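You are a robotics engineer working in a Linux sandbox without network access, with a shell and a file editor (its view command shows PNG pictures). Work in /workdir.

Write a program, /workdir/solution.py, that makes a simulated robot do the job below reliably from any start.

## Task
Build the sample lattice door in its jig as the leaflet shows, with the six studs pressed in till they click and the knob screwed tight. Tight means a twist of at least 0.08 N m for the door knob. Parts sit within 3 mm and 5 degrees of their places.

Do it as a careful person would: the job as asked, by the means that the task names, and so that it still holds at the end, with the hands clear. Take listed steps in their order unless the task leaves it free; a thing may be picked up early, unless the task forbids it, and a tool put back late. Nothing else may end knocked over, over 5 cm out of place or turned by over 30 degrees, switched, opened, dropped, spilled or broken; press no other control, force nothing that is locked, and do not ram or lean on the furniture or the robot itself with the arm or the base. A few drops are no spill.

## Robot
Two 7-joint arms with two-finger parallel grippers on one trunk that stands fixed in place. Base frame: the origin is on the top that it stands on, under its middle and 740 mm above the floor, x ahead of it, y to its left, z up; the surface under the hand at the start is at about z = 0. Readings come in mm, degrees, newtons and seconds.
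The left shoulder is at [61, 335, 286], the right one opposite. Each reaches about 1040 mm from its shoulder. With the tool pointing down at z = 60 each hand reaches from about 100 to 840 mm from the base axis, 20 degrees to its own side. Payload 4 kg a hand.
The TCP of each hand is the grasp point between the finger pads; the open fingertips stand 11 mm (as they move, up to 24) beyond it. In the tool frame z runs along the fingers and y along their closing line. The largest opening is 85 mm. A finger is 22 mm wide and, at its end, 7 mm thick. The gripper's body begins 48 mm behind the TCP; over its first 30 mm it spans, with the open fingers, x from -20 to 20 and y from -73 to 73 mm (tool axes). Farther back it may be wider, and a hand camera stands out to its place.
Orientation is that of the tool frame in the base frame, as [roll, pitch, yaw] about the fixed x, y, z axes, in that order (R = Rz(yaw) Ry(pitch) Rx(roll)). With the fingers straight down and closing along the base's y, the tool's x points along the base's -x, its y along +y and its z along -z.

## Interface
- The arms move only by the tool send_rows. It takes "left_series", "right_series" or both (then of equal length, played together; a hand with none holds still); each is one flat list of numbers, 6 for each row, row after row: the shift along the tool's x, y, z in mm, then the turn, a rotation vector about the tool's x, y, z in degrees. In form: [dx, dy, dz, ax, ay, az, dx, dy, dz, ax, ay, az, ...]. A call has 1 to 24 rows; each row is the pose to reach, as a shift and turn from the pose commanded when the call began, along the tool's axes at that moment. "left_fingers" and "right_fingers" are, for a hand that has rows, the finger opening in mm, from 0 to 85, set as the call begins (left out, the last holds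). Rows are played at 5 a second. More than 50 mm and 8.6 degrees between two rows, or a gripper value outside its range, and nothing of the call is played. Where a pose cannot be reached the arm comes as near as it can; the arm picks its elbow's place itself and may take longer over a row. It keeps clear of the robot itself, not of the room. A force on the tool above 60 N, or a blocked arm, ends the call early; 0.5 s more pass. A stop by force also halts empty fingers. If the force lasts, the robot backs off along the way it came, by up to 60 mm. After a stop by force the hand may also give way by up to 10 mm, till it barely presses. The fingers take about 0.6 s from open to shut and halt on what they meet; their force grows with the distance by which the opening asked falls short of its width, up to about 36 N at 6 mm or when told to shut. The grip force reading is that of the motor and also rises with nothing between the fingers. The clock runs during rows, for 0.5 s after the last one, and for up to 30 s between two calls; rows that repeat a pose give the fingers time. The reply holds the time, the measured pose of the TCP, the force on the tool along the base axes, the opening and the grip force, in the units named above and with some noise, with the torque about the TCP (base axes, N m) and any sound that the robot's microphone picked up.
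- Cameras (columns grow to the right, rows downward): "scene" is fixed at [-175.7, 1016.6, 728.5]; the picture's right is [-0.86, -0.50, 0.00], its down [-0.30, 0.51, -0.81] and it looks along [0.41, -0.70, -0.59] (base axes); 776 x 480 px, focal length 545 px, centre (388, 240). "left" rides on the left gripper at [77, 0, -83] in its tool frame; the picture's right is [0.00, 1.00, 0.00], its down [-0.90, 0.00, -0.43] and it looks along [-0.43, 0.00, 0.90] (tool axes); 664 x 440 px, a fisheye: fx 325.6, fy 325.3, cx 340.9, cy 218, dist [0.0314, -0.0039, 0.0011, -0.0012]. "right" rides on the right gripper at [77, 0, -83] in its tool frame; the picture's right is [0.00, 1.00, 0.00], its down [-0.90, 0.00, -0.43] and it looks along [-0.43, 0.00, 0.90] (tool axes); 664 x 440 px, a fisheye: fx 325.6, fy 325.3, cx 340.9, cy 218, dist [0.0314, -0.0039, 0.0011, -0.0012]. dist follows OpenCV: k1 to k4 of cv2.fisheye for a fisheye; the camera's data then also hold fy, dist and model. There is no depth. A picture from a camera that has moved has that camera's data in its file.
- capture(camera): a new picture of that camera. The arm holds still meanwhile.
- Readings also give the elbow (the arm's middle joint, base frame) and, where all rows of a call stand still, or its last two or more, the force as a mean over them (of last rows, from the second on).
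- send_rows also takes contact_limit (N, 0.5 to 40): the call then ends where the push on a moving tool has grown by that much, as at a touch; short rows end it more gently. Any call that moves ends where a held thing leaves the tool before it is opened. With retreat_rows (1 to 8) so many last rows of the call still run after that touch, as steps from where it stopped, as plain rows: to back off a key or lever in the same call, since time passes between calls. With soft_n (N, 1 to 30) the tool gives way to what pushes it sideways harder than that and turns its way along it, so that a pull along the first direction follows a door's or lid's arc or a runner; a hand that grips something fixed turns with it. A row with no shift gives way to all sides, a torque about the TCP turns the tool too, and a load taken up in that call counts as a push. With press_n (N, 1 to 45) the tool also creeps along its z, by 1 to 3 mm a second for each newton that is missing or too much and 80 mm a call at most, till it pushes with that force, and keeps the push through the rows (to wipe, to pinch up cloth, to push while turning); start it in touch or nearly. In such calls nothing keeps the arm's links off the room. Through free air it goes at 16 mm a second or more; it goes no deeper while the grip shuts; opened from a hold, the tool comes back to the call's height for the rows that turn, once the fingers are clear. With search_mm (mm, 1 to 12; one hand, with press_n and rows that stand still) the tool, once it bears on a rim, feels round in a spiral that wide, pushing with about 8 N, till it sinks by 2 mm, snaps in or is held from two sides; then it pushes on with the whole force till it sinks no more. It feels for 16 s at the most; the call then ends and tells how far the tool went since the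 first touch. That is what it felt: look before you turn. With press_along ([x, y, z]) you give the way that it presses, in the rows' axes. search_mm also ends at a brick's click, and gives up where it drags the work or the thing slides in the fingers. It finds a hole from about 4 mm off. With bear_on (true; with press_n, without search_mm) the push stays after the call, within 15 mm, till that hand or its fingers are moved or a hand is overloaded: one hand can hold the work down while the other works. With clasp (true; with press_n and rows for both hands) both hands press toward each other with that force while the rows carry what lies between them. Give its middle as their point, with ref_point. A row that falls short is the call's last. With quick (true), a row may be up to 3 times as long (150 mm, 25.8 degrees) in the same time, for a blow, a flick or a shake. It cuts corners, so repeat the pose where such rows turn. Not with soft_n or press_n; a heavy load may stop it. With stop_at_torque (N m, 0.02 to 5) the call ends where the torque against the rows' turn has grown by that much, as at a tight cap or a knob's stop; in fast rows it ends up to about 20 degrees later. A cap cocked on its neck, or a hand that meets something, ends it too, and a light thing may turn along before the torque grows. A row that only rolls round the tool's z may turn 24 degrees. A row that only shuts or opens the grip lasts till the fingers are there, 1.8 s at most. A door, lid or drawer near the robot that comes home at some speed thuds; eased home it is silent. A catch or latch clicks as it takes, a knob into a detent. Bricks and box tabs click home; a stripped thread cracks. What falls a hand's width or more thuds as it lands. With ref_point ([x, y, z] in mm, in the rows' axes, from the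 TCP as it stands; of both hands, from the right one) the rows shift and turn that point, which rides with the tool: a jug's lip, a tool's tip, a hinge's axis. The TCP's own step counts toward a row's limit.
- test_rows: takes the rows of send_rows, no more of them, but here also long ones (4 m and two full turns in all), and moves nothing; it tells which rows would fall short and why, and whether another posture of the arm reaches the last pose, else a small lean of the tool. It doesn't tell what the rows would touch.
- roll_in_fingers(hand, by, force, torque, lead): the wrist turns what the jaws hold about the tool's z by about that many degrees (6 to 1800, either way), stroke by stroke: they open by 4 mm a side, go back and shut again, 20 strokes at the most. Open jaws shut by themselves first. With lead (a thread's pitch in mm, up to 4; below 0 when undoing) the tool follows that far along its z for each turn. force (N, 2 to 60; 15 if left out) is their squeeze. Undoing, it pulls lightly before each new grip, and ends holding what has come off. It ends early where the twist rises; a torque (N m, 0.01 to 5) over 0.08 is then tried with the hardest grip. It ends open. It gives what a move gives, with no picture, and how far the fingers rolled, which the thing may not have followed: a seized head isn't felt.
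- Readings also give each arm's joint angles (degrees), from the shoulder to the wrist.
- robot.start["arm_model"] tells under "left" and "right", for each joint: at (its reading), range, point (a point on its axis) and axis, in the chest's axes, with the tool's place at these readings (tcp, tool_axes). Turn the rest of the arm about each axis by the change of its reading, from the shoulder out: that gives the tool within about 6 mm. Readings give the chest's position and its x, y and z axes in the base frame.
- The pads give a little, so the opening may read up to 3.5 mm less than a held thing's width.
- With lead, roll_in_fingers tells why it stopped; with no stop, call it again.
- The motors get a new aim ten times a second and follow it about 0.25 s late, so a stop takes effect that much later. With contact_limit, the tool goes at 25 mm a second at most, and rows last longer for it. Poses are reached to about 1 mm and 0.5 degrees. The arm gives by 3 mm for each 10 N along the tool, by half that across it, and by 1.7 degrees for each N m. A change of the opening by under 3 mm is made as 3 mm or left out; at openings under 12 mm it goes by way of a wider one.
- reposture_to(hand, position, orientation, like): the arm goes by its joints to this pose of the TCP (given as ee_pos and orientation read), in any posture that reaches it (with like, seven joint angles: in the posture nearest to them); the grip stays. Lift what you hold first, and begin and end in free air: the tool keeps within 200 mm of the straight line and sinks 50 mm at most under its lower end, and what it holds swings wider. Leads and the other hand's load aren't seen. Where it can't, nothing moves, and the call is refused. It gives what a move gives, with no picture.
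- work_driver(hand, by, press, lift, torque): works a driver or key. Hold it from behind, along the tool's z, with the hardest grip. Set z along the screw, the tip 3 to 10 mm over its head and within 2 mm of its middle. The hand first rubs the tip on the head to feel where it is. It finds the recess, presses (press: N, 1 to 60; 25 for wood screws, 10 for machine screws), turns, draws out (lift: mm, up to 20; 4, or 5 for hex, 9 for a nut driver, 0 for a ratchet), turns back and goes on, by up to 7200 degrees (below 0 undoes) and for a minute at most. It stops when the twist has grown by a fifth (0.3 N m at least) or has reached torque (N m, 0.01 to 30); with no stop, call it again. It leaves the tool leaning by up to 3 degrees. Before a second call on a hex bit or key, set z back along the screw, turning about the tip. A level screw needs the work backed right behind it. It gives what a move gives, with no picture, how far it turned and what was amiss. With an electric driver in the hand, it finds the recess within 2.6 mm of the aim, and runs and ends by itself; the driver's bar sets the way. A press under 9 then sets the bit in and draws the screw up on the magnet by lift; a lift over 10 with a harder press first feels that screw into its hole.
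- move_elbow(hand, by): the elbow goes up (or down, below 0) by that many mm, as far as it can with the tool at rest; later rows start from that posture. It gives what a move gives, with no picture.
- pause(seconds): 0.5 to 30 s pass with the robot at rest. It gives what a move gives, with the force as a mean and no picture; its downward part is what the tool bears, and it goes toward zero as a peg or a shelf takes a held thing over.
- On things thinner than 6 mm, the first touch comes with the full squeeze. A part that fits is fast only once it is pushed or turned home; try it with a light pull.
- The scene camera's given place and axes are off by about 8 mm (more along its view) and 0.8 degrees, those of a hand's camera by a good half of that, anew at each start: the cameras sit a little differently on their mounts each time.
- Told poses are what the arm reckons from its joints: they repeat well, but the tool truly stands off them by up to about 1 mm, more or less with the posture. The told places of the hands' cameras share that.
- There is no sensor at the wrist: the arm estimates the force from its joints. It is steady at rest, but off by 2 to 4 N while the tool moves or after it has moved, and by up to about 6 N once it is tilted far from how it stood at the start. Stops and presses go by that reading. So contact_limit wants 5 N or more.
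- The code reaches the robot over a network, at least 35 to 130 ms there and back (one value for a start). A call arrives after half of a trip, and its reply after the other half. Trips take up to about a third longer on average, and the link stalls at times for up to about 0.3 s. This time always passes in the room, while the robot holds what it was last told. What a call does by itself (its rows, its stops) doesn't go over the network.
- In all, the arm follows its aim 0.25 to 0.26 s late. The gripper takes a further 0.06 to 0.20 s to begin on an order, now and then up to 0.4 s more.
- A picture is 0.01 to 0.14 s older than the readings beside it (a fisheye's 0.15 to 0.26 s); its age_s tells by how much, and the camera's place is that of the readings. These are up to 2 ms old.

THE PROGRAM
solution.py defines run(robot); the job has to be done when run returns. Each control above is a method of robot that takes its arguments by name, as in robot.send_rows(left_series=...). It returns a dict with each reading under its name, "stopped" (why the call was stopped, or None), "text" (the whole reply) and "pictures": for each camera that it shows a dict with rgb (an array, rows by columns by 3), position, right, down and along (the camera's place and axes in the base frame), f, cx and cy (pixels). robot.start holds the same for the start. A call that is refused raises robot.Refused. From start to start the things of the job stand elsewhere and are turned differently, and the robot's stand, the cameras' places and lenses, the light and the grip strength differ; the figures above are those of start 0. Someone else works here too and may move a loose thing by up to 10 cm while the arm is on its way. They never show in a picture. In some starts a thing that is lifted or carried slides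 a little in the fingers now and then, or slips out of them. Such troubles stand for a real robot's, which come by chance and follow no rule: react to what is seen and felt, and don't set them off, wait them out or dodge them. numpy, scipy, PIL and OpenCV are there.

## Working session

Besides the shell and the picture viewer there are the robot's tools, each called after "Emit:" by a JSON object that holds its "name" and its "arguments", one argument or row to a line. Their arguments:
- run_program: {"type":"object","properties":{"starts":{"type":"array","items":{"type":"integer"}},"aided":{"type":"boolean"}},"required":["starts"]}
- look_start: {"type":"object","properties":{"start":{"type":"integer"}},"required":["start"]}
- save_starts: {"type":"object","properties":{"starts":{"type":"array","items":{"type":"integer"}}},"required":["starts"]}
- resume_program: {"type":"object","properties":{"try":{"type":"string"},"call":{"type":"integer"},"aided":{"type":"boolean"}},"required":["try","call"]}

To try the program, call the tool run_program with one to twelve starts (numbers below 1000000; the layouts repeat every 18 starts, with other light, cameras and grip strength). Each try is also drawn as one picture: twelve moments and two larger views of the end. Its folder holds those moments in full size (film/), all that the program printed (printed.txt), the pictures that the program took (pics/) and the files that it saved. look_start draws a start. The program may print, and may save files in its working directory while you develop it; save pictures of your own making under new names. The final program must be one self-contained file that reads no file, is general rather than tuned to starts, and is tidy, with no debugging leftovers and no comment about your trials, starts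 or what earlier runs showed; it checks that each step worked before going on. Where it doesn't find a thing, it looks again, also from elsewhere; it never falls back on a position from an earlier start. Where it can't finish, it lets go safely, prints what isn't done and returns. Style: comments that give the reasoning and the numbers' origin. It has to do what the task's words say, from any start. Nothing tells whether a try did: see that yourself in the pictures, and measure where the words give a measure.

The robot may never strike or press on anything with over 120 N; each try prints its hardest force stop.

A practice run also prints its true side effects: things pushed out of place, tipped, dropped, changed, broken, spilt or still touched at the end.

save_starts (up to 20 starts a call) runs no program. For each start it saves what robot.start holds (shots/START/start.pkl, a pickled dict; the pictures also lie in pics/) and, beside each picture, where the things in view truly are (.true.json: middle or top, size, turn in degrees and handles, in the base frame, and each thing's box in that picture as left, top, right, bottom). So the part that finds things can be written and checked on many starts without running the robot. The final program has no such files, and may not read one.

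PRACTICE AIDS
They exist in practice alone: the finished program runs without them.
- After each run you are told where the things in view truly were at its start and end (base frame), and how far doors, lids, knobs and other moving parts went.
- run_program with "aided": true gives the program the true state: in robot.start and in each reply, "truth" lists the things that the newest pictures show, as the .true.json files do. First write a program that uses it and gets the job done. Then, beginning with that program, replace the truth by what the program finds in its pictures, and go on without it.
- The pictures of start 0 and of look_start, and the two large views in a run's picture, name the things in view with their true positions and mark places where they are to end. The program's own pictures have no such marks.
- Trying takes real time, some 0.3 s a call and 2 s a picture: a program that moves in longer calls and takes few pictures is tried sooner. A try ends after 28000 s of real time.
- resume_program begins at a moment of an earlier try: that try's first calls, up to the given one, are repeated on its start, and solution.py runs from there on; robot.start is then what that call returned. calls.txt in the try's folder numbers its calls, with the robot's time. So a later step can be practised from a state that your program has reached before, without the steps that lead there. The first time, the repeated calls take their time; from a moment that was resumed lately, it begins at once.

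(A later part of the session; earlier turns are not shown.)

```bash
cd /workdir && cat src/e_solids.py src/f_arms.py
```

```text
# ---------------------------------------------------------------------------
# Keeping clear of things
# ---------------------------------------------------------------------------

class Solids:
    """Oriented boxes: their middles' poses and their half sizes."""

    def __init__(self, poses=(), halves=()):
        self.poses, self.halves = np.reshape(poses, (-1, 4, 4)), np.reshape(halves, (-1, 3))

    def __add__(self, other):
        return Solids(np.concatenate([self.poses, other.poses]), np.concatenate([self.halves, other.halves]))

    def along(self, poses):
        """A copy at each of the poses."""
        poses = np.reshape(poses, (-1, 1, 4, 4))
        return Solids(poses @ self.poses, np.tile(self.halves, (len(poses), 1)))

    def extents(self):
        return (np.abs(self.poses[:, :3, :3]) @ self.halves[..., None])[..., 0]

    def gaps(self, other, enough=6.0):
        """For each of the other's boxes its distance by separating axes; below 0 where they overlap."""
        middles, theirs = self.poses[:, :3, 3], other.poses[:, :3, 3]
        low, high = (middles - self.extents).min(0, initial=np.inf), (middles + self.extents).max(0, initial=-np.inf)
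        near = np.flatnonzero(((theirs + other.extents + enough > low) & (theirs - other.extents - enough < high)).all(1))
        i, j = np.nonzero((np.abs(middles[:, None] - theirs[near])
                           < self.extents[:, None] + other.extents[near] + enough).all(2))
        j = near[j]
        a, b = self.poses[i, :3, :3], other.poses[j, :3, :3]
        rows_a, rows_b = a.transpose(0, 2, 1), b.transpose(0, 2, 1)
        crossed = np.cross(rows_a[:, :, None], rows_b[:, None]).reshape(-1, 9, 3)
        axes = unit(np.concatenate([rows_a, rows_b, crossed], 1))
        along = (np.abs(axes @ (middles[i] - theirs[j])[..., None]) - np.abs(axes @ a) @ self.halves[i, :, None]
                 - np.abs(axes @ b) @ other.halves[j, :, None])[..., 0]
        gaps = np.full(len(theirs), float(enough))
        np.minimum.at(gaps, j, np.where(length(axes) > 0.5, along, -np.inf).max(1, initial=-np.inf))
        return gaps

    def gap(self, other, enough=6.0):
        return self.gaps(other, enough).min(initial=enough)

    def tops(self, points):
        """The height of the highest box over each of the points; 0 where there is only the bench."""
        tops = np.zeros(points.shape[:-1])
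        for pose, half, extent in zip(self.poses, self.halves, self.extents):
            within = (np.abs((points[..., :2] - pose[:2, 3]) @ pose[:2, :3]) < half).all(-1)
            tops[within] = np.maximum(tops[within], pose[2, 3] + extent[2])
        return tops


def solids(boxes, pose=at(), margin=0.0):
    boxes = np.sort(np.reshape(boxes, (-1, 3, 2)), axis=2)
    return Solids([pose @ at(*middle) for middle in boxes.mean(2)], np.diff(boxes)[..., 0] / 2 + margin)


def solids_of(things, margin=0.0):
    return sum((solids(thing.shape.boxes, thing.pose, margin) for thing in things), Solids())


def rod(start, end, radius):
    """An eight-sided prism round a cylinder, made of four boxes."""
    axis = unit(end - start)
    pose = at(*(start + end) / 2)
    pose[:3, 2], pose[:3, 0] = axis, unit(np.cross(axis, (0.6, 0.8, 0.01)))
    pose[:3, 1] = np.cross(axis, pose[:3, 0])
    return Solids([pose @ rz(45 * k) for k in range(4)], [(radius, 0.42 * radius, length(end - start) / 2)] * 4)


@functools.lru_cache(None)
def hand_solids(opening):
    """The hand in the tool frame: fingers, a block on its back, the camera, the camera's module, the wrist."""
    fingers = finger_boxes(opening)
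    return (solids(fingers[[0, 1, 6, 7]]) + solids(fingers[[2, 3, 4, 8, 9, 10]], margin=2)
            + solids([(-56, 100, -18, 18, -120, -78), (0, 82, -46, 46, -160, -136)], margin=4)
            + rod(np.array([0, 0, -70]), np.array([0, 0, -170]), 42)
            + rod(np.array([0, 0, -170]), np.array([0, 0, -350]), 52))


def fixtures(jig, leaflet):
    """What stands round the jig, as measured from it with the cameras, with some room to spare."""
    sheet = (0, 60, -8, 297)
    walls = [(-2000, 2000, 415, 900, 0, 2000), (1220, 1700, -2000, 2000, 0, 2000)]
    neighbours = [(556, 680, 60, 180, 0, 15), (608, 665, -28, 28, 0, 45), (582, 740, -100, -68, 0, 25),
                  (690, 1100, -170, 200, 0, 100), (-1100, -580, -100, 200, 0, 35), (-1100, -680, -100, 200, 0, 100)]
    their_leaflets = [(605, 1200, *sheet), (-1200, -595, *sheet)]
    return (solids([(-210, 210, *sheet)], leaflet, 6) + solids(walls, jig, 12) + solids(neighbours, jig, 6)
            + solids(their_leaflets, jig @ at(y=205) @ LEAFLET_ON_STAND, 10))


BENCH = solids([(-2000, 2000, -2000, 2000, -100, 0)])
# The camera mast between the arms: its foot with a bracket, and the pole that leans back from it.
MAST = solids([(-130, 46, -46, 46, 0, 70), (-130, 70, -30, 30, 70, 140), (-300, 25, -25, 25, 140, 1200)], margin=12)


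# ---------------------------------------------------------------------------
# The arms
# ---------------------------------------------------------------------------

class Mishap(Exception):
    """A step did not go as planned; the job goes on from what is seen next."""


def rows_between(start, end, shift=46.0, turn=8.2):
    """A straight way in rows of at most that shift and turn (the robot allows 50 mm and 8.6 degrees)."""
    step = step_between(start, end)
    count = max(1, math.ceil(max(length(step[:3]) / shift, length(step[3:]) / turn)))
    return [stepped(start, step * (i + 1) / count) for i in range(count)]


class Arm:
    def __init__(self, robot, name):
        self.robot, self.name = robot, name
        self.outward = 1 if name == "left" else -1
        model, chest = robot.start["arm_model"][name], at(*robot.start["chest position"])
        chest[:3, :3] = np.transpose(robot.start["chest axes"])
        self.zero, self.limits = np.array(model["at"]), np.array(model["range"], float)
        self.limits[5, 0] = 6  # through a straight wrist the arm would flip into a posture that is hard to leave
        self.points, self.axes = apply(chest, model["point"]), unit(np.array(model["axis"]) @ chest[:3, :3].T)
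        self.tool = at(*model["tcp"])
        self.tool[:3, :3] = np.transpose(model["tool_axes"])
        self.tool = chest @ self.tool
        self.shoulder = np.r_[self.points[0, :2], self.points[1, 2]]
        self.upper, self.fore = length(self.points[[3, 5]] - self.points[[1, 3]])
        self.hand = length(self.tool[:3, 3] - self.points[5])
        self.column = rod(self.shoulder * (1, 1, 0), self.shoulder + (0, 0, 50), 48 + 10)
        self.opening = 85
        # The task: a hand camera sits some 5 mm (more along its view) and half a degree off its told place.
        self.mount = Frame(at(), (4, 4, 9, 0.5, 0.5, 0.5))
        self.parked, self.rest, self.clicks = False, None, 0
        self.read(robot.start)
        self.aim = self.pose
        self.camera = inverse(self.pose) @ camera_pose(robot.start["pictures"][name])

    # --- Readings and motion

    def read(self, reply):
        self.pose = at(*reply[f"{self.name}_ee_pos"])
        self.pose[:3, :3] = Rotation.from_euler("xyz", reply[f"{self.name}_orientation"], degrees=True).as_matrix()
        self.joints = np.array(reply[f"{self.name}_joint angles"], float)
        self.width = reply[f"{self.name}_grip_width"]
        self.text, self.stopped = reply["text"], reply["stopped"]
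        self.clicks += any(sound in self.text.partition("heard")[2] for sound in ("snap", "click"))
        self.reply = reply  # DBG

    def play(self, rows, opening=None, **options):
        """Play these poses, and tell whether they ran to their end."""
        if opening is not None:
            options[f"{self.name}_fingers"], self.opening = float(opening), opening
        rows = [row for start, end in zip([self.aim] + rows, rows) for row in rows_between(start, end, 49.0, 8.5)]
        for first in range(0, len(rows), 24):
            series = [float(value) for row in rows[first:first + 24] for value in step_between(self.aim, row)]
            self.read(self.robot.send_rows(**{f"{self.name}_series": series}, **options))
            self.aim = rows[first:first + 24][-1]
            trace_move(self, self.aim, options)  # DBG
            # Rows count from the robot's own aim, which a stop, a press or a limit changes unasked.
            if self.stopped or "press_n" in options or length(self.pose[:3, 3] - self.aim[:3, 3]) > 6:
                self.aim = self.pose
            if self.stopped:
                break
        return not self.stopped

    def move(self, goal, shift=46.0, **options):
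        """Straight to the goal; the repeated row lets the arm, which is 0.25 s late, come to rest."""
        return self.play(rows_between(self.aim, goal, shift) + [goal], **options)

    def glide(self, rows, **options):
        """Rows through free air, where nothing should stop the arm."""
        if not self.play(rows + rows[-1:], **options):
            raise Mishap(f"the {self.name} arm was stopped: {self.stopped}")

    def arrive(self, goal, shift=46.0, within=0.8, **options):
        """Go straight to a pose in free air, and correct what the arm is still off when it has come to rest."""
        self.glide(rows_between(self.aim, goal, shift), **options)
        for attempt in range(4):
            miss = step_between(self.pose, goal)
            if max(length(miss[:3]), 1.5 * length(miss[3:])) < within:
                return
            self.aim = self.pose if attempt % 2 else self.aim
            self.glide(rows_between(self.aim, goal))
        if length(self.pose[:3, 3] - goal[:3, 3]) > within + 1.5:
            raise Mishap(f"the {self.name} arm does not get to its goal")

    def press(self, force, rows):
        """Play the rows while pushing straight down."""
        self.play(rows, press_n=float(force), press_along=[float(value) for value in -self.aim[2, :3]])

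    def rub(self, force, centre, reach):
        """Press lightly and go round in a widening spiral, so that a part drops in as it passes its place."""
        rows = []
        for i in range(24):
            radius, angle = reach * min(1, (i + 3) / 12) * (i < 22), i * 2 * math.pi / 7
            sway = flat(radius * math.cos(angle), radius * math.sin(angle), radius / 4 * math.sin(i * 1.4))
            rows.append(at(*centre) @ sway @ at(*-centre) @ self.aim)
        self.press(force, rows)

    def lift(self, height, shift=15.0, **options):
        self.glide(rows_between(self.aim, raised(self.aim, height), shift), **options)

    def set_fingers(self, opening):
        self.play([self.aim], opening)

    def picture(self):
        picture = Picture(self.robot.capture(camera=self.name)["pictures"][self.name], self.mount, self.width)
        self.pose = picture.told @ inverse(self.camera)
        trace_picture(self, picture)  # DBG
        return picture

    def take_posture(self, joints):
        """Aloft, change over to this posture by the joints: a turn in rows also swings the elbow down sideways."""
        if np.abs(joints - self.joints).max() > 12:
            pose = self.chain(joints)[0]
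            self.read(self.robot.reposture_to(
                hand=self.name, position=pose[:3, 3].tolist(), like=joints.tolist(),
                orientation=Rotation.from_matrix(pose[:3, :3]).as_euler("xyz", degrees=True).tolist()))
            self.aim = self.pose
            trace_move(self, pose, {"posture": joints.round().tolist()})  # DBG

    # --- Kinematics, from the robot's own arm model

    def chain(self, joints):
        """The tool's pose, and each joint's point and axis, at these readings."""
        turns = Rotation.from_rotvec(self.axes * (joints - self.zero)[:, None], degrees=True).as_matrix()
        pose, points, axes = at(), [], []
        for point, axis, turn in zip(self.points, self.axes, turns):
            points.append(apply(pose, point))
            axes.append(pose[:3, :3] @ axis)
            pose[:3, :3] = pose[:3, :3] @ turn
            pose[:3, 3] = points[-1] - pose[:3, :3] @ point
        return pose @ self.tool, np.array(points), np.array(axes)

    def links(self, joints):
        """Upper arm and forearm, 50 mm thick round their axes, with 10 mm to spare."""
        points = self.chain(joints)[1]
        return sum((rod(a - 40 * unit(b - a), b + 40 * unit(b - a), 60) for a, b in (points[[1, 3]], points[[3, 5]])),
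                   Solids())

    def body(self, joints):
        return self.links(joints) + hand_solids(85).along([self.chain(joints)[0] @ rz(turn) for turn in range(0, 360, 60)])

    def ease(self, pose):
        """Degrees left to the elbow's and the wrist's limits at this pose, with the elbow up."""
        wrist = pose[:3, 3] - self.hand * pose[:3, 2] - self.shoulder
        cosine = (wrist @ wrist - self.upper ** 2 - self.fore ** 2) / (2 * self.upper * self.fore)
        elbow = math.acos(np.clip(cosine, -1, 1))
        slope = math.atan2(wrist[2], length(wrist[:2])) - math.atan2(self.upper * math.sin(elbow),
                                                                     self.fore + self.upper * cosine)
        forearm = np.r_[unit(wrist[:2]) * math.cos(slope), math.sin(slope)]
        bend = math.degrees(math.acos(np.clip(forearm @ pose[:3, 2], -1, 1)))
        # Nearly stretched, and with the wrist nearly straight, the arm can't move every way.
        return min(self.limits[3, 1] - math.degrees(elbow), math.degrees(elbow) - 12, self.limits[5, 1] - bend, bend - 15)

    def follow(self, joints, rows):
        """The postures in which the robot plays these rows (it takes the least joint motion), or None."""
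        postures = []
        for row in rows:
            before = joints
            for _ in range(3):
                pose, points, axes = self.chain(joints)
                error = np.r_[(row - pose)[:3, 3] / 1000, Rotation.from_matrix((row @ inverse(pose))[:3, :3]).as_rotvec()]
                jacobian = np.hstack([np.cross(axes, pose[:3, 3] - points) / 1000, axes]).T
                joints = joints + np.degrees(
                    jacobian.T @ np.linalg.solve(jacobian @ jacobian.T + 1e-5 * np.eye(6), error))
            spare, had = (np.minimum(q - self.limits[:, 0], self.limits[:, 1] - q) for q in (joints, before))
            # The joints about the arm's length turn out up to some 10 degrees off this forecast.
            if length(error) > 0.005 or np.abs(joints - before).max() > 30 or (
                    (spare < (10, 5, 10, 1.5, 10, 4, 12)) & (spare < had - 0.2)).any():
                return None
            postures.append(joints)
        return postures

    def polar(self, pose):
        """The pose as the wrist's bearing and distance, the TCP's height, and the tool's lean and twist."""
        wrist = pose[:3, 3] - self.hand * pose[:3, 2] - self.shoulder
        bearing = math.degrees(math.atan2(wrist[1], wrist[0]))
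        local = rz(-bearing) @ pose
        lean = unit(np.array([local[1, 2], -local[0, 2], 0])) * math.degrees(math.acos(np.clip(-local[2, 2], -1, 1)))
        twist = yaw_of(stepped(at(), np.r_[0, 0, 0, -lean]) @ local)
        return np.array([bearing, length(wrist[:2]), pose[2, 3], lean[0], lean[1], twist])

    def from_polar(self, values):
        bearing, distance, height, lean_x, lean_y, twist = values
        wrist = flat(*self.shoulder[:2], bearing) @ at(distance)
        pose = stepped(wrist, np.array([0, 0, 0, lean_x, lean_y, 0])) @ rz(twist) @ DOWN @ at(z=self.hand)
        pose[2, 3] = height
        return pose

    def swing(self, corners, shift):
        """Rows through these polar corners, evenly spaced within the limits of a row."""
        rows = []
        for start, end in zip(corners, corners[1:]):
            probes = [self.from_polar(start + (end - start) * part) for part in np.linspace(0, 1, 6)]
            steps = np.array([step_between(a, b) for a, b in zip(probes, probes[1:])])
            count = math.ceil(5 * max(length(steps[:, :3]).max() / shift, length(steps[:, 3:]).max() / 7.8))
            rows += [self.from_polar(start + (end - start) * (i + 1) / count) for i in range(count)]
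        return rows

    def route(self, joints, start, end, carried, obstacles, shift=44.0):
        """Rows from start to end that touch nothing, and the posture they end in; None if there are none."""
        # Where it starts within the margin round a thing, it only has to get no nearer.
        everything = obstacles + self.column
        allowed, for_links = (np.minimum(0, body.gaps(others, 1) - 0.5) for body, others in (
            (carried.along(start), everything), (self.links(joints), obstacles)))
        if (carried.along(end).gaps(everything, 1) < allowed).any():
            return None
        a, goal = self.polar(start), self.polar(end)
        # The twist goes into the last joint, so only one way round may stay within its range.
        twists = sorted((goal[5] + full for full in (-360, 0, 360)), key=lambda twist: abs(twist - a[5]))[:2]
        for twist in twists:
            b, failures = np.r_[goal[:5], twist], 0
            for corners in detours(a, b):
                rows = self.swing(corners, shift) + [end]
                if (carried.along(rows).gaps(everything, 1) < allowed).any():
                    continue
                postures = self.follow(joints, rows)
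                if postures and (sum(map(self.links, postures[::-3]), Solids()).gaps(obstacles, 1) >= for_links).all():
                    return rows, postures[-1]
                failures += 1
                if failures == 4:
                    break
        return None


def detours(a, b):
    """Ways between two polar poses, the plainest and lowest first."""
    yield [a, b]
    for rise, out in sorted(itertools.product((0, 50, 130, 220), (0, -90, 90, -180, 180)),
                            key=lambda detour: 2.5 * detour[0] + abs(detour[1])):
        shift = np.array([0, out, rise, 0, 0, 0])
        yield [a, (a + b) / 2 + shift, b]
        yield [a, a + shift, b + shift, b]
        for part in (0.5, 1, 0):
            # Keep the heading on the way, and do all the turning at one spot.
            spot = (a + (b - a) * part + shift)[:3]
            yield [a] + [np.r_[spot, end[3:5], end[5] + end[0] - spot[0]] for end in (a, b)] + [b]
```

```bash
cd /workdir && cat src/g_bench.py src/h_planning.py
```

```text
# ---------------------------------------------------------------------------
# What is known of the bench, and getting about on it
# ---------------------------------------------------------------------------

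STOCK = {"hinge stile": 1, "lock stile": 1, "kick rail": 1, "lock rail": 1, "head rail": 1, "stud": 6, "muntin": 1,
         "panel": 2, "long bar": 2, "short bar": 3, "knob": 1, "rack": 1}
SIGHT = at(77, 0, -83) @ ry(-13)  # the line of sight midway between the picture's top and the fingers
SURE = 0.42  # agreement with the pictures: a thing that is there has 0.5 to 0.8, a wrong pose about 0.25


def jig_as_seen(picture, near):
    """Where the jig seems to be to a camera whose own place is still off, most of all along its view."""
    fits = []
    for nearer in (0, 8, -8, 16, -16, 24, -24):
        seen = Thing("jig", at(*picture.pose[:3, 2] * -nearer) @ near, (10, 10, 10, 1, 1, 2))
        search([picture], seen, (), (18, 18, 3, 0, 0, 3))
        refine([picture], [seen], [seen], (), (6, 4, 3, 2, 2))
        fits.append((agreement([picture], seen, ())[0], seen))
        if fits[-1][0] > 0.68:
            break
    return max(fits, key=lambda fit: fit[0])[1]


class Bench:
    def __init__(self, robot):
        self.robot = robot
        self.arms = [Arm(robot, name) for name in HANDS]
        self.jig, self.room, self.surveyed = None, Solids(), False
        self.loose, self.fitted = [], []
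        self.lost = None  # a thing that has fallen and is not found yet, at the pose where it was last held

    @property
    def things(self):
        return [self.jig] + self.fitted + self.loose if self.jig else []

    @property
    def door(self):
        return raised(self.jig.pose, BOARD_TOP)

    def other(self, arm):
        return self.arms[arm is self.arms[0]]

    # --- Getting about

    def furnish(self, leaflet):
        """Note what stands round the jig, and give each arm a rest out to its own side, with the elbow up."""
        self.room = fixtures(self.jig.pose, leaflet)
        for arm in self.arms:
            postures = [np.array([-bearing, 18, 0, 97, 0, 65, 0], float) for bearing in (70, 45, 20, 0, -20)]
            arm.rest = max(postures, key=lambda joints: arm.body(joints).gap(self.room, 15))
        for arm in self.arms:
            # Only one arm is ever away from its rest, so that the other one is a fixture like the rest.
            arm.fixtures = MAST + self.room + self.other(arm).column + self.other(arm).body(self.other(arm).rest)

    def obstacles(self, arm, without=None):
        """All that the arm keeps clear of in transit, but for its own column."""
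        return BENCH + arm.fixtures + solids_of([thing for thing in self.things if thing is not without], 7)

    def park(self, arm):
        if not arm.parked:
            rest = np.r_[arm.rest[:6], np.clip(arm.joints[6], -110, 110)]
            for attempt in range(3):
                route = arm.route(arm.joints, arm.aim, arm.chain(rest)[0], hand_solids(arm.opening), self.obstacles(arm))
                if route:
                    arm.glide(route[0])
                    arm.take_posture(rest)
                    arm.parked = True
                    return
                self.unwind(arm)
            raise Mishap(f"the {arm.name} arm finds no way to its rest")

    def unwind(self, arm):
        """Get out of a posture that has joints at their ends: straight up, then by the joints to a plain one."""
        arm.move(raised(arm.aim, max(20, 190 - arm.pose[2, 3])), 20)
        postures = [np.r_[first, arm.rest[1:6], np.clip(arm.joints[6], -110, 110)] for first in range(-120, 121, 15)]
        for joints in sorted(postures, key=lambda joints: length(arm.chain(joints)[0][:3, 3] - arm.pose[:3, 3])):
            way = hand_solids(85).along(rows_between(arm.pose, arm.chain(joints)[0]))
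            if (way + arm.body(joints)).gap(self.obstacles(arm)) > 0:
                return arm.take_posture(joints)

    def approaches(self, arm, goal, opening, from_here=True):
        """Clear ways for the empty hand: from where it is, then anew from rest.  Each is (rest, rows, last posture)."""
        hand, obstacles = hand_solids(max(arm.opening, opening)), self.obstacles(arm)
        route = from_here and arm.route(arm.joints, arm.aim, goal, hand, obstacles)
        if route:
            yield None, *route
        rest = max((np.r_[arm.rest[:6], last] for last in (-130, -65, 0, 65, 130)), key=lambda joints: math.cos(
            math.radians(arm.polar(goal)[5] - arm.polar(arm.chain(joints)[0])[5])))
        route = arm.route(rest, arm.chain(rest)[0], goal, hand, obstacles)
        if route:
            yield rest, *route

    def go(self, arm, approach, opening):
        rest, rows, _ = approach
        self.park(self.other(arm))
        if rest is not None:
            self.park(arm)
            arm.take_posture(rest)
        arm.parked = False
        arm.glide(rows, opening=opening)

    def travel(self, arm, goal, opening):
        """Take the empty hand to this pose by a way that is clear; False if there is none."""
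        approach = next(self.approaches(arm, goal, opening), None)
        if approach:
            self.go(arm, approach, opening)
        return bool(approach)

    def look(self, target, distance, arms=None, twists=range(-135, 136, 45), slants=(0, 22, 42)):
        """A picture of the target from about that far, as steeply as an arm can take it; None if none can."""
        options = []
        for arm, slant, twist in itertools.product(arms or self.arms, slants, twists):
            heading = math.degrees(math.atan2(*(target - arm.shoulder)[1::-1])) + twist
            for side in range(0, 360, 45) if slant else (0,):
                sight = at(*target) @ rz(side) @ ry(slant) @ rz(heading - side) @ DOWN @ at(z=-distance)
                pose = sight @ inverse(SIGHT)
                if arm.ease(pose) > 8:
                    way = step_between(arm.pose, pose)
                    cost = 2 * slant + length(way[:3]) / 20 + length(way[3:]) / 6 + 30 * (not self.other(arm).parked)
                    options.append((cost, arm, pose, rod(sight[:3, 3], target + unit(sight[:3, 3] - target) * 40, 5)))
        tries = 0
        for _, arm, pose, line in sorted(options, key=lambda option: option[0]):
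            fixed = BENCH + arm.fixtures + arm.column
            if tries < 6 and line.gap(fixed) > 0 and hand_solids(85).along(pose).gap(fixed + solids_of(self.things, 8)) > 0:
                tries += 1
                if self.travel(arm, pose, 85):
                    return arm.picture()
        return None

    # --- The first look round

    def find_jig(self):
        """Each arm looks down on the bench before its own shoulder, then to either side of that."""
        pictures = []
        for bearing in (0, 40, -30):
            waiting = self.arms * 2  # one hand may have to make way for the other first
            while waiting:
                arm = waiting.pop(0)
                route = arm.route(arm.joints, arm.aim, arm.from_polar((bearing, 340, 290, 0, 0, 0)),
                                  hand_solids(85), MAST + self.other(arm).body(self.other(arm).joints))
                if route:
                    waiting = [entry for entry in waiting if entry is not arm]
                    arm.glide(route[0])
                    pictures.append(arm.picture())
            view = TopView(pictures, at(300), 1000, 5)
            for _, pose in view.proposals(JIG_FAMILY, 3, lambda pose: True):
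                picture = best_pictures(pictures, Thing("jig", pose), 1)[0]
                seen = max((jig_as_seen(picture, pose @ rz(turn)) for turn in (0, 180)),
                           key=lambda seen: agreement([picture], seen, ())[0])
                if agreement([picture], seen, ())[0] > SURE:
                    self.jig = Thing("jig", flat(*seen.place[:2], yaw_of(seen.pose)), ON_BENCH)
                    # Till it has been seen, the leaflet is taken to stand as near as it ever could.
                    self.furnish(self.jig.pose @ at(y=170) @ LEAFLET_ON_STAND)
                    return
        raise Mishap("the jig is not to be seen")

    def calibrate(self, arm, pictures):
        """Seen with the hand turned three ways, the jig tells how the camera truly sits on the hand."""
        for twist, along in ((-100, -70), (0, 0), (100, 70)):
            target = apply(self.door, (along * arm.outward, 0, 0))
            picture = self.look(target, 220, [arm], (twist,)) or self.look(target, 320, [arm], (twist,))
            if picture:
                seen = jig_as_seen(picture, self.jig.pose)
                picture.slack.pose = (inverse(picture.told) @ self.jig.pose @ inverse(seen.pose) @ picture.pose
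                                      @ inverse(arm.mount.pose))
                pictures.append(picture)
                trace("calibration view", agreement([picture], self.jig, ())[0])  # DBG
        self.adjust(pictures, [self.jig])

    def adjust(self, pictures, things):
        """Fit things, cameras and the arms' slack to all these pictures at once."""
        free = things + [arm.mount for arm in self.arms] + [picture.slack for picture in pictures]
        refine(pictures, things, free, self.things)
        self.jig.pose = flat(*self.jig.place[:2], yaw_of(self.jig.pose), self.jig.place[2])
        trace("mounts", *(step_between(at(), arm.mount.pose) for arm in self.arms), self.jig.place)  # DBG

    def survey_spots(self):
        """Spots whose pictures overlap and cover the bench between the two neighbouring kits."""
        return [apply(self.jig.pose, (x, y, 0)) for i, x in enumerate((-440, -150, 150, 440))
                for y in (-170, 130)[::1 if i % 2 else -1]]

    def first_survey(self):
        if not self.jig:
            self.find_jig()
        close, wide = [], []
        for arm in self.arms:
            self.calibrate(arm, close)
            spots = [spot for spot in self.survey_spots() if arm.outward * spot[1] > 0]
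            wide += [self.look(spot, 310, [arm]) or self.look(spot, 310) for spot in spots[::-arm.outward]]
        pictures = close + [picture for picture in wide if picture]
        leaflet = fit_leaflet(pictures, self.take_stock(pictures).leaflet_foot())
        self.furnish(leaflet)
        self.leaflet = leaflet  # DBG
        self.adjust(pictures, [self.jig] + [thing for thing in self.loose if isinstance(thing.shape, Blocks)])
        self.seek(FAMILIES, self.jig.place, pictures)
        self.surveyed = True

    # --- Keeping track of the loose things

    def missing(self, family):
        known = sum(thing.kind in family.kinds for thing in self.loose + self.fitted)
        return sum(STOCK[kind] for kind in family.kinds) - known

    def within_job(self, pose):
        x, y, _ = apply(inverse(self.jig.pose), pose[:3, 3])
        return -550 < x < 640 and -420 < y < 400

    def adopt(self, thing, quality):
        """Enter a thing among the loose ones, if it is clearly seen and its place is not taken."""
        if quality <= SURE or solids_of([thing], -3).gap(solids_of(self.loose + self.fitted)) <= 0:
            return False
        trace("found", thing.kind, thing.place, round(yaw_of(thing.pose), 1), round(quality, 2), thing.roll)  # DBG
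        self.loose.append(thing)
        if self.lost and self.missing(FAMILY_OF[self.lost.kind]) <= 0:
            self.lost = None
        return True

    def take_stock(self, pictures):
        """Forget the things at whose places these pictures show bare bench, and look for those that are missing."""
        view = TopView(pictures, self.jig.pose, 720, 2)
        for thing in list(self.loose):
            inside = view.under(thing.pose, np.subtract(FAMILY_OF[thing.kind].outline, 3))
            if thing.place[2] < 3 and (view.covered[inside] < 0.3).mean() > 0.4:
                trace("gone", thing.kind, thing.place)  # DBG
                self.loose.remove(thing)
        for thing in self.things:
            view.erase(thing)
        for family in FAMILIES:
            if self.missing(family) > 0:
                rolls = family.rolls if self.lost and self.lost.kind in family.kinds else (0,)
                fits = [(score, *identify(pictures, family, pose, self.things, rolls=rolls)[:2])
                        for score, pose in view.proposals(family, self.missing(family) + 2, self.within_job)]
                for _, thing, quality in sorted(fits, key=lambda fit: -fit[0] / 2 - fit[2]):
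                    if self.missing(family) > 0 and self.adopt(thing, quality):
                        view.erase(thing)
        return view

    def seek(self, families, near, pictures=()):
        """Look at each stretch of bench that these pictures show badly, nearest first, till nothing is missing."""
        spots = apply(self.jig.pose, grid_of(np.arange(-500, 600, 60), np.arange(-350, 380, 60), (6,)))
        hidden = self.room + MAST + solids_of([self.jig]) + self.arms[0].column + self.arms[1].column
        spots = [spot for spot in spots if solids([(-1, 1) * 3], at(*spot)).gap(hidden, 1) > 0]
        spots, pictures, counted = np.array(sorted(spots, key=lambda spot: length(spot - near))), list(pictures), 0
        while any(self.missing(family) > 0 for family in families):
            for picture in pictures[counted:]:
                spots = spots[picture.shows(picture.project(spots)) * sharpness(picture, spots) < 0.65]
            if not len(spots):
                break
            picture, spots, counted = self.look(spots[0], 290), spots[1:], len(pictures)
            if picture:
                pictures.append(picture)
                self.take_stock(pictures)

    def align(self, picture, *hiding):
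        """Correct the camera's place by the jig and the door, so that things are measured against the door."""
        picture.slack.expect(at(), (1.5, 1.5, 1.5, 0.3, 0.3, 0.3))
        door = [self.jig] + [thing for thing in self.fitted if isinstance(thing.shape, Blocks)]
        refine([picture], door, [picture.slack], self.things + list(hiding), (6, 4, 3, 2, 2))
        trace("aligned", step_between(at(), picture.slack.pose).round(2).tolist())  # DBG

    def two_looks(self, target, distance):
        """Pictures from straight above and from the side, which together also tell heights."""
        pictures = [self.look(target, distance), self.look(target, distance, slants=(30, 42))]
        return [picture for picture in pictures if picture]

    def find_lost(self):
        """A fallen thing may lie on the bench, the jig, the door or other parts, and on any of its faces."""
        lost, family = self.lost, FAMILY_OF[self.lost.kind]
        # The arm goes on for up to 60 mm before it stops, and round things roll on.
        for radius in (80, 200):
            pictures = self.two_looks(lost.place * (1, 1, 0), 140 + radius)
            guesses = [lost] + [Thing("knob", lost.pose, roll=90)] * (lost.kind == "knob")
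            fits = [identify(pictures, family, pose, self.things, [lost.kind])[0] for picture in pictures
                    for guess in guesses for pose in likely_places(picture, guess, self.things, radius, 4)]
            fits.sort(key=lambda fit: -agreement(pictures, fit, self.things)[1])
            fits = [identify(pictures, family, fit.pose, self.things, [lost.kind], family.rolls) for fit in fits[:3]]
            for thing, quality, _ in sorted(fits, key=lambda fit: -fit[1]):
                # So many poses were tried that a wrong one may well agree a little.
                if self.adopt(thing, quality - 0.08):
                    self.lost = None
                    return
        self.seek([family], lost.place, pictures)


# ---------------------------------------------------------------------------
# Choosing an arm, a grasp and a way
# ---------------------------------------------------------------------------

CARRY = 55.0  # a carried thing's underside: the pressed studs' heads are the highest things, at 44 mm

# Per kind: its width where it is taken, the fingertips' height above its underside, and the places along it
# where the pads bear on plain wood.  The tips keep above the jig's fences (stiles), the ledges (rails) and
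# the frame (panels).
HOLDS = {"hinge stile": (28, 8, (0, 25, -15, 45, 65)), "lock stile": (28, 8, (0, 25, -15, 45, 65, -85)),
         "kick rail": (28, 12, (0, 20, -20, 38, -38, 65, -65)), "lock rail": (28, 12, (0, 20, -20, 38, -38, 65, -65)),
         "head rail": (28, 12, (0, 20, -20, 38, -38, 65, -65)),
         "muntin": (16, 3, (0, 14, -14, 28, -28, 42, -42)), "panel": (29.6, 10, (0, 18, -18)),
         "long bar": (10, 2.5, (0, 21, -21, 43, -43, 66, -66, 86, -86)),
         "short bar": (10, 2.5, (0, 41, -41, 58, -58)), "knob": (24, 15, (0,))}


class Grasp:
    """The tool's pose in a thing's frame, with the lower corner of the fingertips at the given height.

    With a roll the hand comes down leaning sideways (`taking`); the closing pads then square the thing up.
    """

    def __init__(self, width, tips, x=0.0, y=0.0, turn=0.0, pitch=0.0, cost=0.0, roll=0.0):
        self.width, self.cost = width, cost + abs(pitch) / 2 + 2.5 * abs(roll)
        tip = flat(x, y, turn, tips + 11 * abs(math.sin(math.radians(pitch))))
        self.pose, self.taking = (tip @ rx(lean) @ DOWN @ ry(pitch) @ at(z=-fingertip(width)) for lean in (0, roll))

    def covers(self, *point):
        """Whether this point of the thing comes to lie well within the pads."""
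        x, _, z = apply(inverse(self.taking), point)
        return abs(x) < 9 and z < fingertip(self.width) - 2


def stud_grasp(way, x, y, turn, pitch, roll):
    """A lying stud held by its "head", "shank" or "ends", or None if the pads would miss that."""
    skew = abs((turn + 45) % 90 - 45)
    width, cost = {"head": (13.6, abs(x - 3)), "shank": (5.6, 50), "ends": (27.5, 30)}[way]
    grasp = Grasp(width, 1.3 + (width / 2 + 10) * abs(math.sin(math.radians(roll))), x, y, turn, pitch, cost + skew, roll)
    held = {"head": grasp.covers(1.5, 0, 7) or grasp.covers(5.5, 0, 7),
            "shank": grasp.covers(-6, 0, 7) and apply(inverse(grasp.taking), (0, 0, 7))[0] ** 2 > 12.5 ** 2,
            "ends": grasp.covers(12, 0, 7) and grasp.covers(-16, 0, 7)}
    return grasp if held[way] else None


@functools.lru_cache(None)
def odd_stud_grasps():
    """Many more holds, spread at random, for a stud that lies close to a wall or at the end of the reach."""
    random, grasps = np.random.default_rng(0), []
    for _ in range(2500):
        skew, pitch, roll, shift = random.uniform(-1, 1, 4) * (1, 45, 10, 1) * (1, *random.integers(0, 2, 2), 1)
        turn = 180 * random.integers(2)
        grasps += [stud_grasp("head", 2 + 11 * shift, 0, turn + 16 * skew, pitch, roll),
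                   stud_grasp("ends", -2.1, 8 * shift, turn + 90 + 24 * skew, pitch / 2, 0),
                   stud_grasp("shank", -14 + 2 * shift, 0, turn + 8 * skew, pitch / 4, 0) if abs(shift) < 0.3 else None]
    return [grasp for grasp in grasps if grasp]


@functools.lru_cache(None)
def grasps_for(kind, roll, to_fit):
    """to_fit: the thing goes straight into the door, and not just to a handier spot on the bench."""
    # A lying stud or knob is taken leaning toward its head, so that the camera is on top once it hangs
    # upright.  The pads cover the head's straight part and leave 8 mm or more of the shank free.
    if kind == "stud" and to_fit:
        return [Grasp(13.6, 1.3, x, pitch=-lean, cost=lean / 2) for x, lean in ((5.4, 18), (2.0, 30), (-0.3, 45))]
    if kind == "knob" and roll and to_fit:
        return [Grasp(24, 4, x, pitch=-lean, cost=lean / 2) for x, lean in ((6, 18), (4, 30), (2, 45))]
    if kind == "stud":
        return list(filter(None, (stud_grasp("head", x, 0, turn, pitch, 0) for x in (3, -3, 9, -7)
                                  for turn in (0, 180) for pitch in (0, 20, -20, 40, -40, 55, -55))))
    width, tips, places = HOLDS[kind]
    if roll:
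        _, width, height = np.ptp(bounds(shape_of(kind, roll)), axis=0)
        width, tips, places = (24, 4, (5,)) if kind == "knob" else (min(width, 20 + 8 * (roll == 180)), height / 4, places)
    turns = range(0, 360, 30) if kind == "knob" and not roll else (0, 180)
    leans = [(pitch, 0) for pitch in (0, 10, -10, 20, -20, 32, -32, 45, -45)] + [(0, 10), (0, -10)] * (width > 25)
    grasps = [Grasp(width, tips, x, 0, turn, pitch, abs(x) / 3, lean) for x in places for turn in turns for pitch, lean in leans]
    if kind == "panel" and not to_fit:
        grasps += [Grasp(63.6, 8, 0, 0, turn + 90, pitch, 10, lean) for turn in turns for pitch, lean in leans]
    return grasps


class Plan:
    def __init__(self, arm, thing, grasp, opening, goal):
        self.arm, self.thing, self.grasp, self.opening, self.goal = arm, thing, grasp, opening, goal
        self.pick, self.place = thing.pose @ grasp.taking, goal @ grasp.pose
        self.over_pick = raised(self.pick, CARRY - thing.corners[:, 2].min())
        self.over_place = raised(self.place, CARRY - thing.moved(goal).corners[:, 2].min())
        self.in_hand = inverse(grasp.pose)
        self.carried = hand_solids(grasp.width) + solids(thing.shape.boxes, self.in_hand, 2)
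        self.wide = max(50, opening)  # the fingers open wide for a look between them
        self.approach = self.seat = None


class Planner(Bench):
    def __init__(self, robot):
        super().__init__(robot)
        self.setbacks = collections.Counter()  # how often an arm has failed with a grasp

    def strain(self, arm, pose, opening, obstacles, least):
        """What it costs to come down to this pose: more near a thing or a joint's limit; None if it can't be done."""
        ease = min(arm.ease(pose), arm.ease(raised(pose, 50)))
        if ease < 2.5:
            return None
        hand = hand_solids(opening).along([pose, raised(pose, 25), raised(pose, 55)])
        gap = hand.gap(obstacles, 4)
        if gap < least or hand.gap(BENCH, 2) < 0.5:
            return None
        return 4 * (4 - gap) + max(0, 12 - ease)

    def options(self, thing, goals, grasps):
        """The plans whose two ends are in reach and clear, the easiest first."""
        things = solids_of(other for other in self.things if other is not thing)
        options = []
        for arm in self.arms:
            obstacles = arm.fixtures + arm.column + things
            for grasp in grasps:
                pick = thing.pose @ grasp.taking
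                # 6 mm on either side of the thing, or 3 mm where its neighbours leave no more.
                for spare in (12, 6):
                    picking = self.strain(arm, pick, grasp.width + spare, obstacles, 1)
                    if picking is not None:
                        break
                else:
                    continue
                way = step_between(arm.pose, pick)
                picking += (grasp.cost + 2 * (12 - spare) + length(way[:3]) / 60 + length(way[3:]) / 25
                            + 12 * (not self.other(arm).parked) + 20 * self.setbacks[arm, grasp])
                for goal in goals:
                    placing = self.strain(arm, goal @ grasp.pose, grasp.width + 4, obstacles, 0.1)
                    if placing is not None:
                        turning = length(step_between(pick, goal @ grasp.pose)[3:]) / 12
                        options.append((picking + placing / 2 + turning, Plan(arm, thing, grasp, grasp.width + spare, goal)))
        return sorted(options, key=lambda option: option[0])

    def passable(self, plan, from_here):
        """Whether the arm gets there, down and up, over to the goal and down again, all within its joints' ranges."""
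        arm = plan.arm
        obstacles = self.obstacles(arm, plan.thing)
        for plan.approach in self.approaches(arm, plan.over_pick, plan.wide, from_here):
            there = plan.approach[2]
            down = arm.follow(there, rows_between(plan.over_pick, plan.pick))
            over = down and arm.route(there, plan.over_pick, plan.over_place, plan.carried, obstacles)
            down = over and arm.follow(over[1], rows_between(plan.over_place, plan.place))
            if down and arm.links(down[-1]).gap(obstacles) > 0:
                return True
        return False

    def first_passable(self, options, tries=12, from_here=True):
        return next((plan for _, plan in options[:tries] if self.passable(plan, from_here)), None)

    def free_spots(self, thing, near):
        """Poses on the bench where the thing would lie 30 mm clear of all else, nearest first."""
        others = solids_of(other for other in self.things if other is not thing)
        others += MAST + self.room + self.arms[0].column + self.arms[1].column
        spots = apply(self.jig.pose, grid_of(np.arange(-480, 541, 60), np.arange(-280, 301, 40), (0,)))
        for spot in sorted(spots, key=lambda spot: length(spot - near)):
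            for yaw in range(0, 360, 45):
                pose = flat(*spot[:2], yaw_of(thing.pose) + yaw)
                x, y, _ = apply(inverse(self.jig.pose) @ pose, thing.moved(at()).corners).T
                if x.min() > -515 and y.min() > -350 and solids(thing.shape.boxes, pose, 30).gap(others, 1) > 0:
                    yield pose

    def takers(self, thing):
        """The grasps with which some arm can lift the thing from where it lies, the best first."""
        options = self.options(thing, [thing.pose], grasps_for(thing.kind, thing.roll, False))
        if thing.kind == "stud" and (not options or options[0][0] > 50):
            options = sorted(options + self.options(thing, [thing.pose], odd_stud_grasps()), key=lambda option: option[0])
        return list(dict.fromkeys(plan.grasp for _, plan in options))[:30]

    def plan_by_way_of_bench(self, thing, goals):
        """A plan that lays the thing down where some arm can take it as the door needs it."""
        takers, stops = self.takers(thing), []
        self.loose.remove(thing)
        try:
            for spot in itertools.islice(self.free_spots(thing, (thing.place + goals[0][:3, 3]) / 2), 600 * bool(takers)):
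                onward = self.options(thing.moved(spot), goals, grasps_for(thing.kind, thing.roll, True)[:44])
                there = onward and self.options(thing, [spot], takers)
                if there:
                    stops.append((there[0][0] + 2 * onward[0][0], there, onward))
                    if len(stops) == 30:
                        break
            for _, there, onward in sorted(stops, key=lambda stop: stop[0])[:10]:
                plan = self.first_passable(onward, 3, False) and self.first_passable(there, 3)
                if plan:
                    return plan
        finally:
            self.loose.append(thing)
        return None

    def plan_to_roll_over(self, thing):
        """A plan that lets go of a wooden part low over the bench and tipped so far that it falls on its next face."""
        takers, middle = self.takers(thing)[:8], bounds(thing.shape)[1][2] / 2
        # A flat part topples at 55 degrees at the most.  Tipped by 65, the hand needs some 40 mm of height.
        tipped = at(z=middle) @ rx(-math.copysign(65, thing.roll)) @ at(z=-middle)
        spots = list(itertools.islice(self.free_spots(thing, thing.place), 160))
        for height in (25, 32, 39, 46, 53):
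            plan = self.first_passable(self.options(thing, [raised(spot, height) @ tipped for spot in spots], takers))
            if plan:
                return plan
        return None

    def way_out(self, thing):
        """A shift along the bench that takes a hemmed-in part to where the fingers fit beside it, or None."""
        others = solids_of(other for other in self.things if other is not thing) + self.room + MAST
        body, start = solids(thing.shape.boxes), thing.pose
        allowed = np.minimum(0, body.along(start).gaps(others, 1) - 1)
        for distance, bearing in itertools.product((15, 30, 50), range(0, 360, 45)):
            shift = at(*apply(rz(yaw_of(start) + bearing), (distance, 0, 0)))
            if (body.along(rows_between(start, shift @ start, 5)).gaps(others, 1) >= allowed).all():
                thing.pose = shift @ start
                takers, thing.pose = self.takers(thing), start
                if len(takers) > 3:
                    return shift
        return None
```

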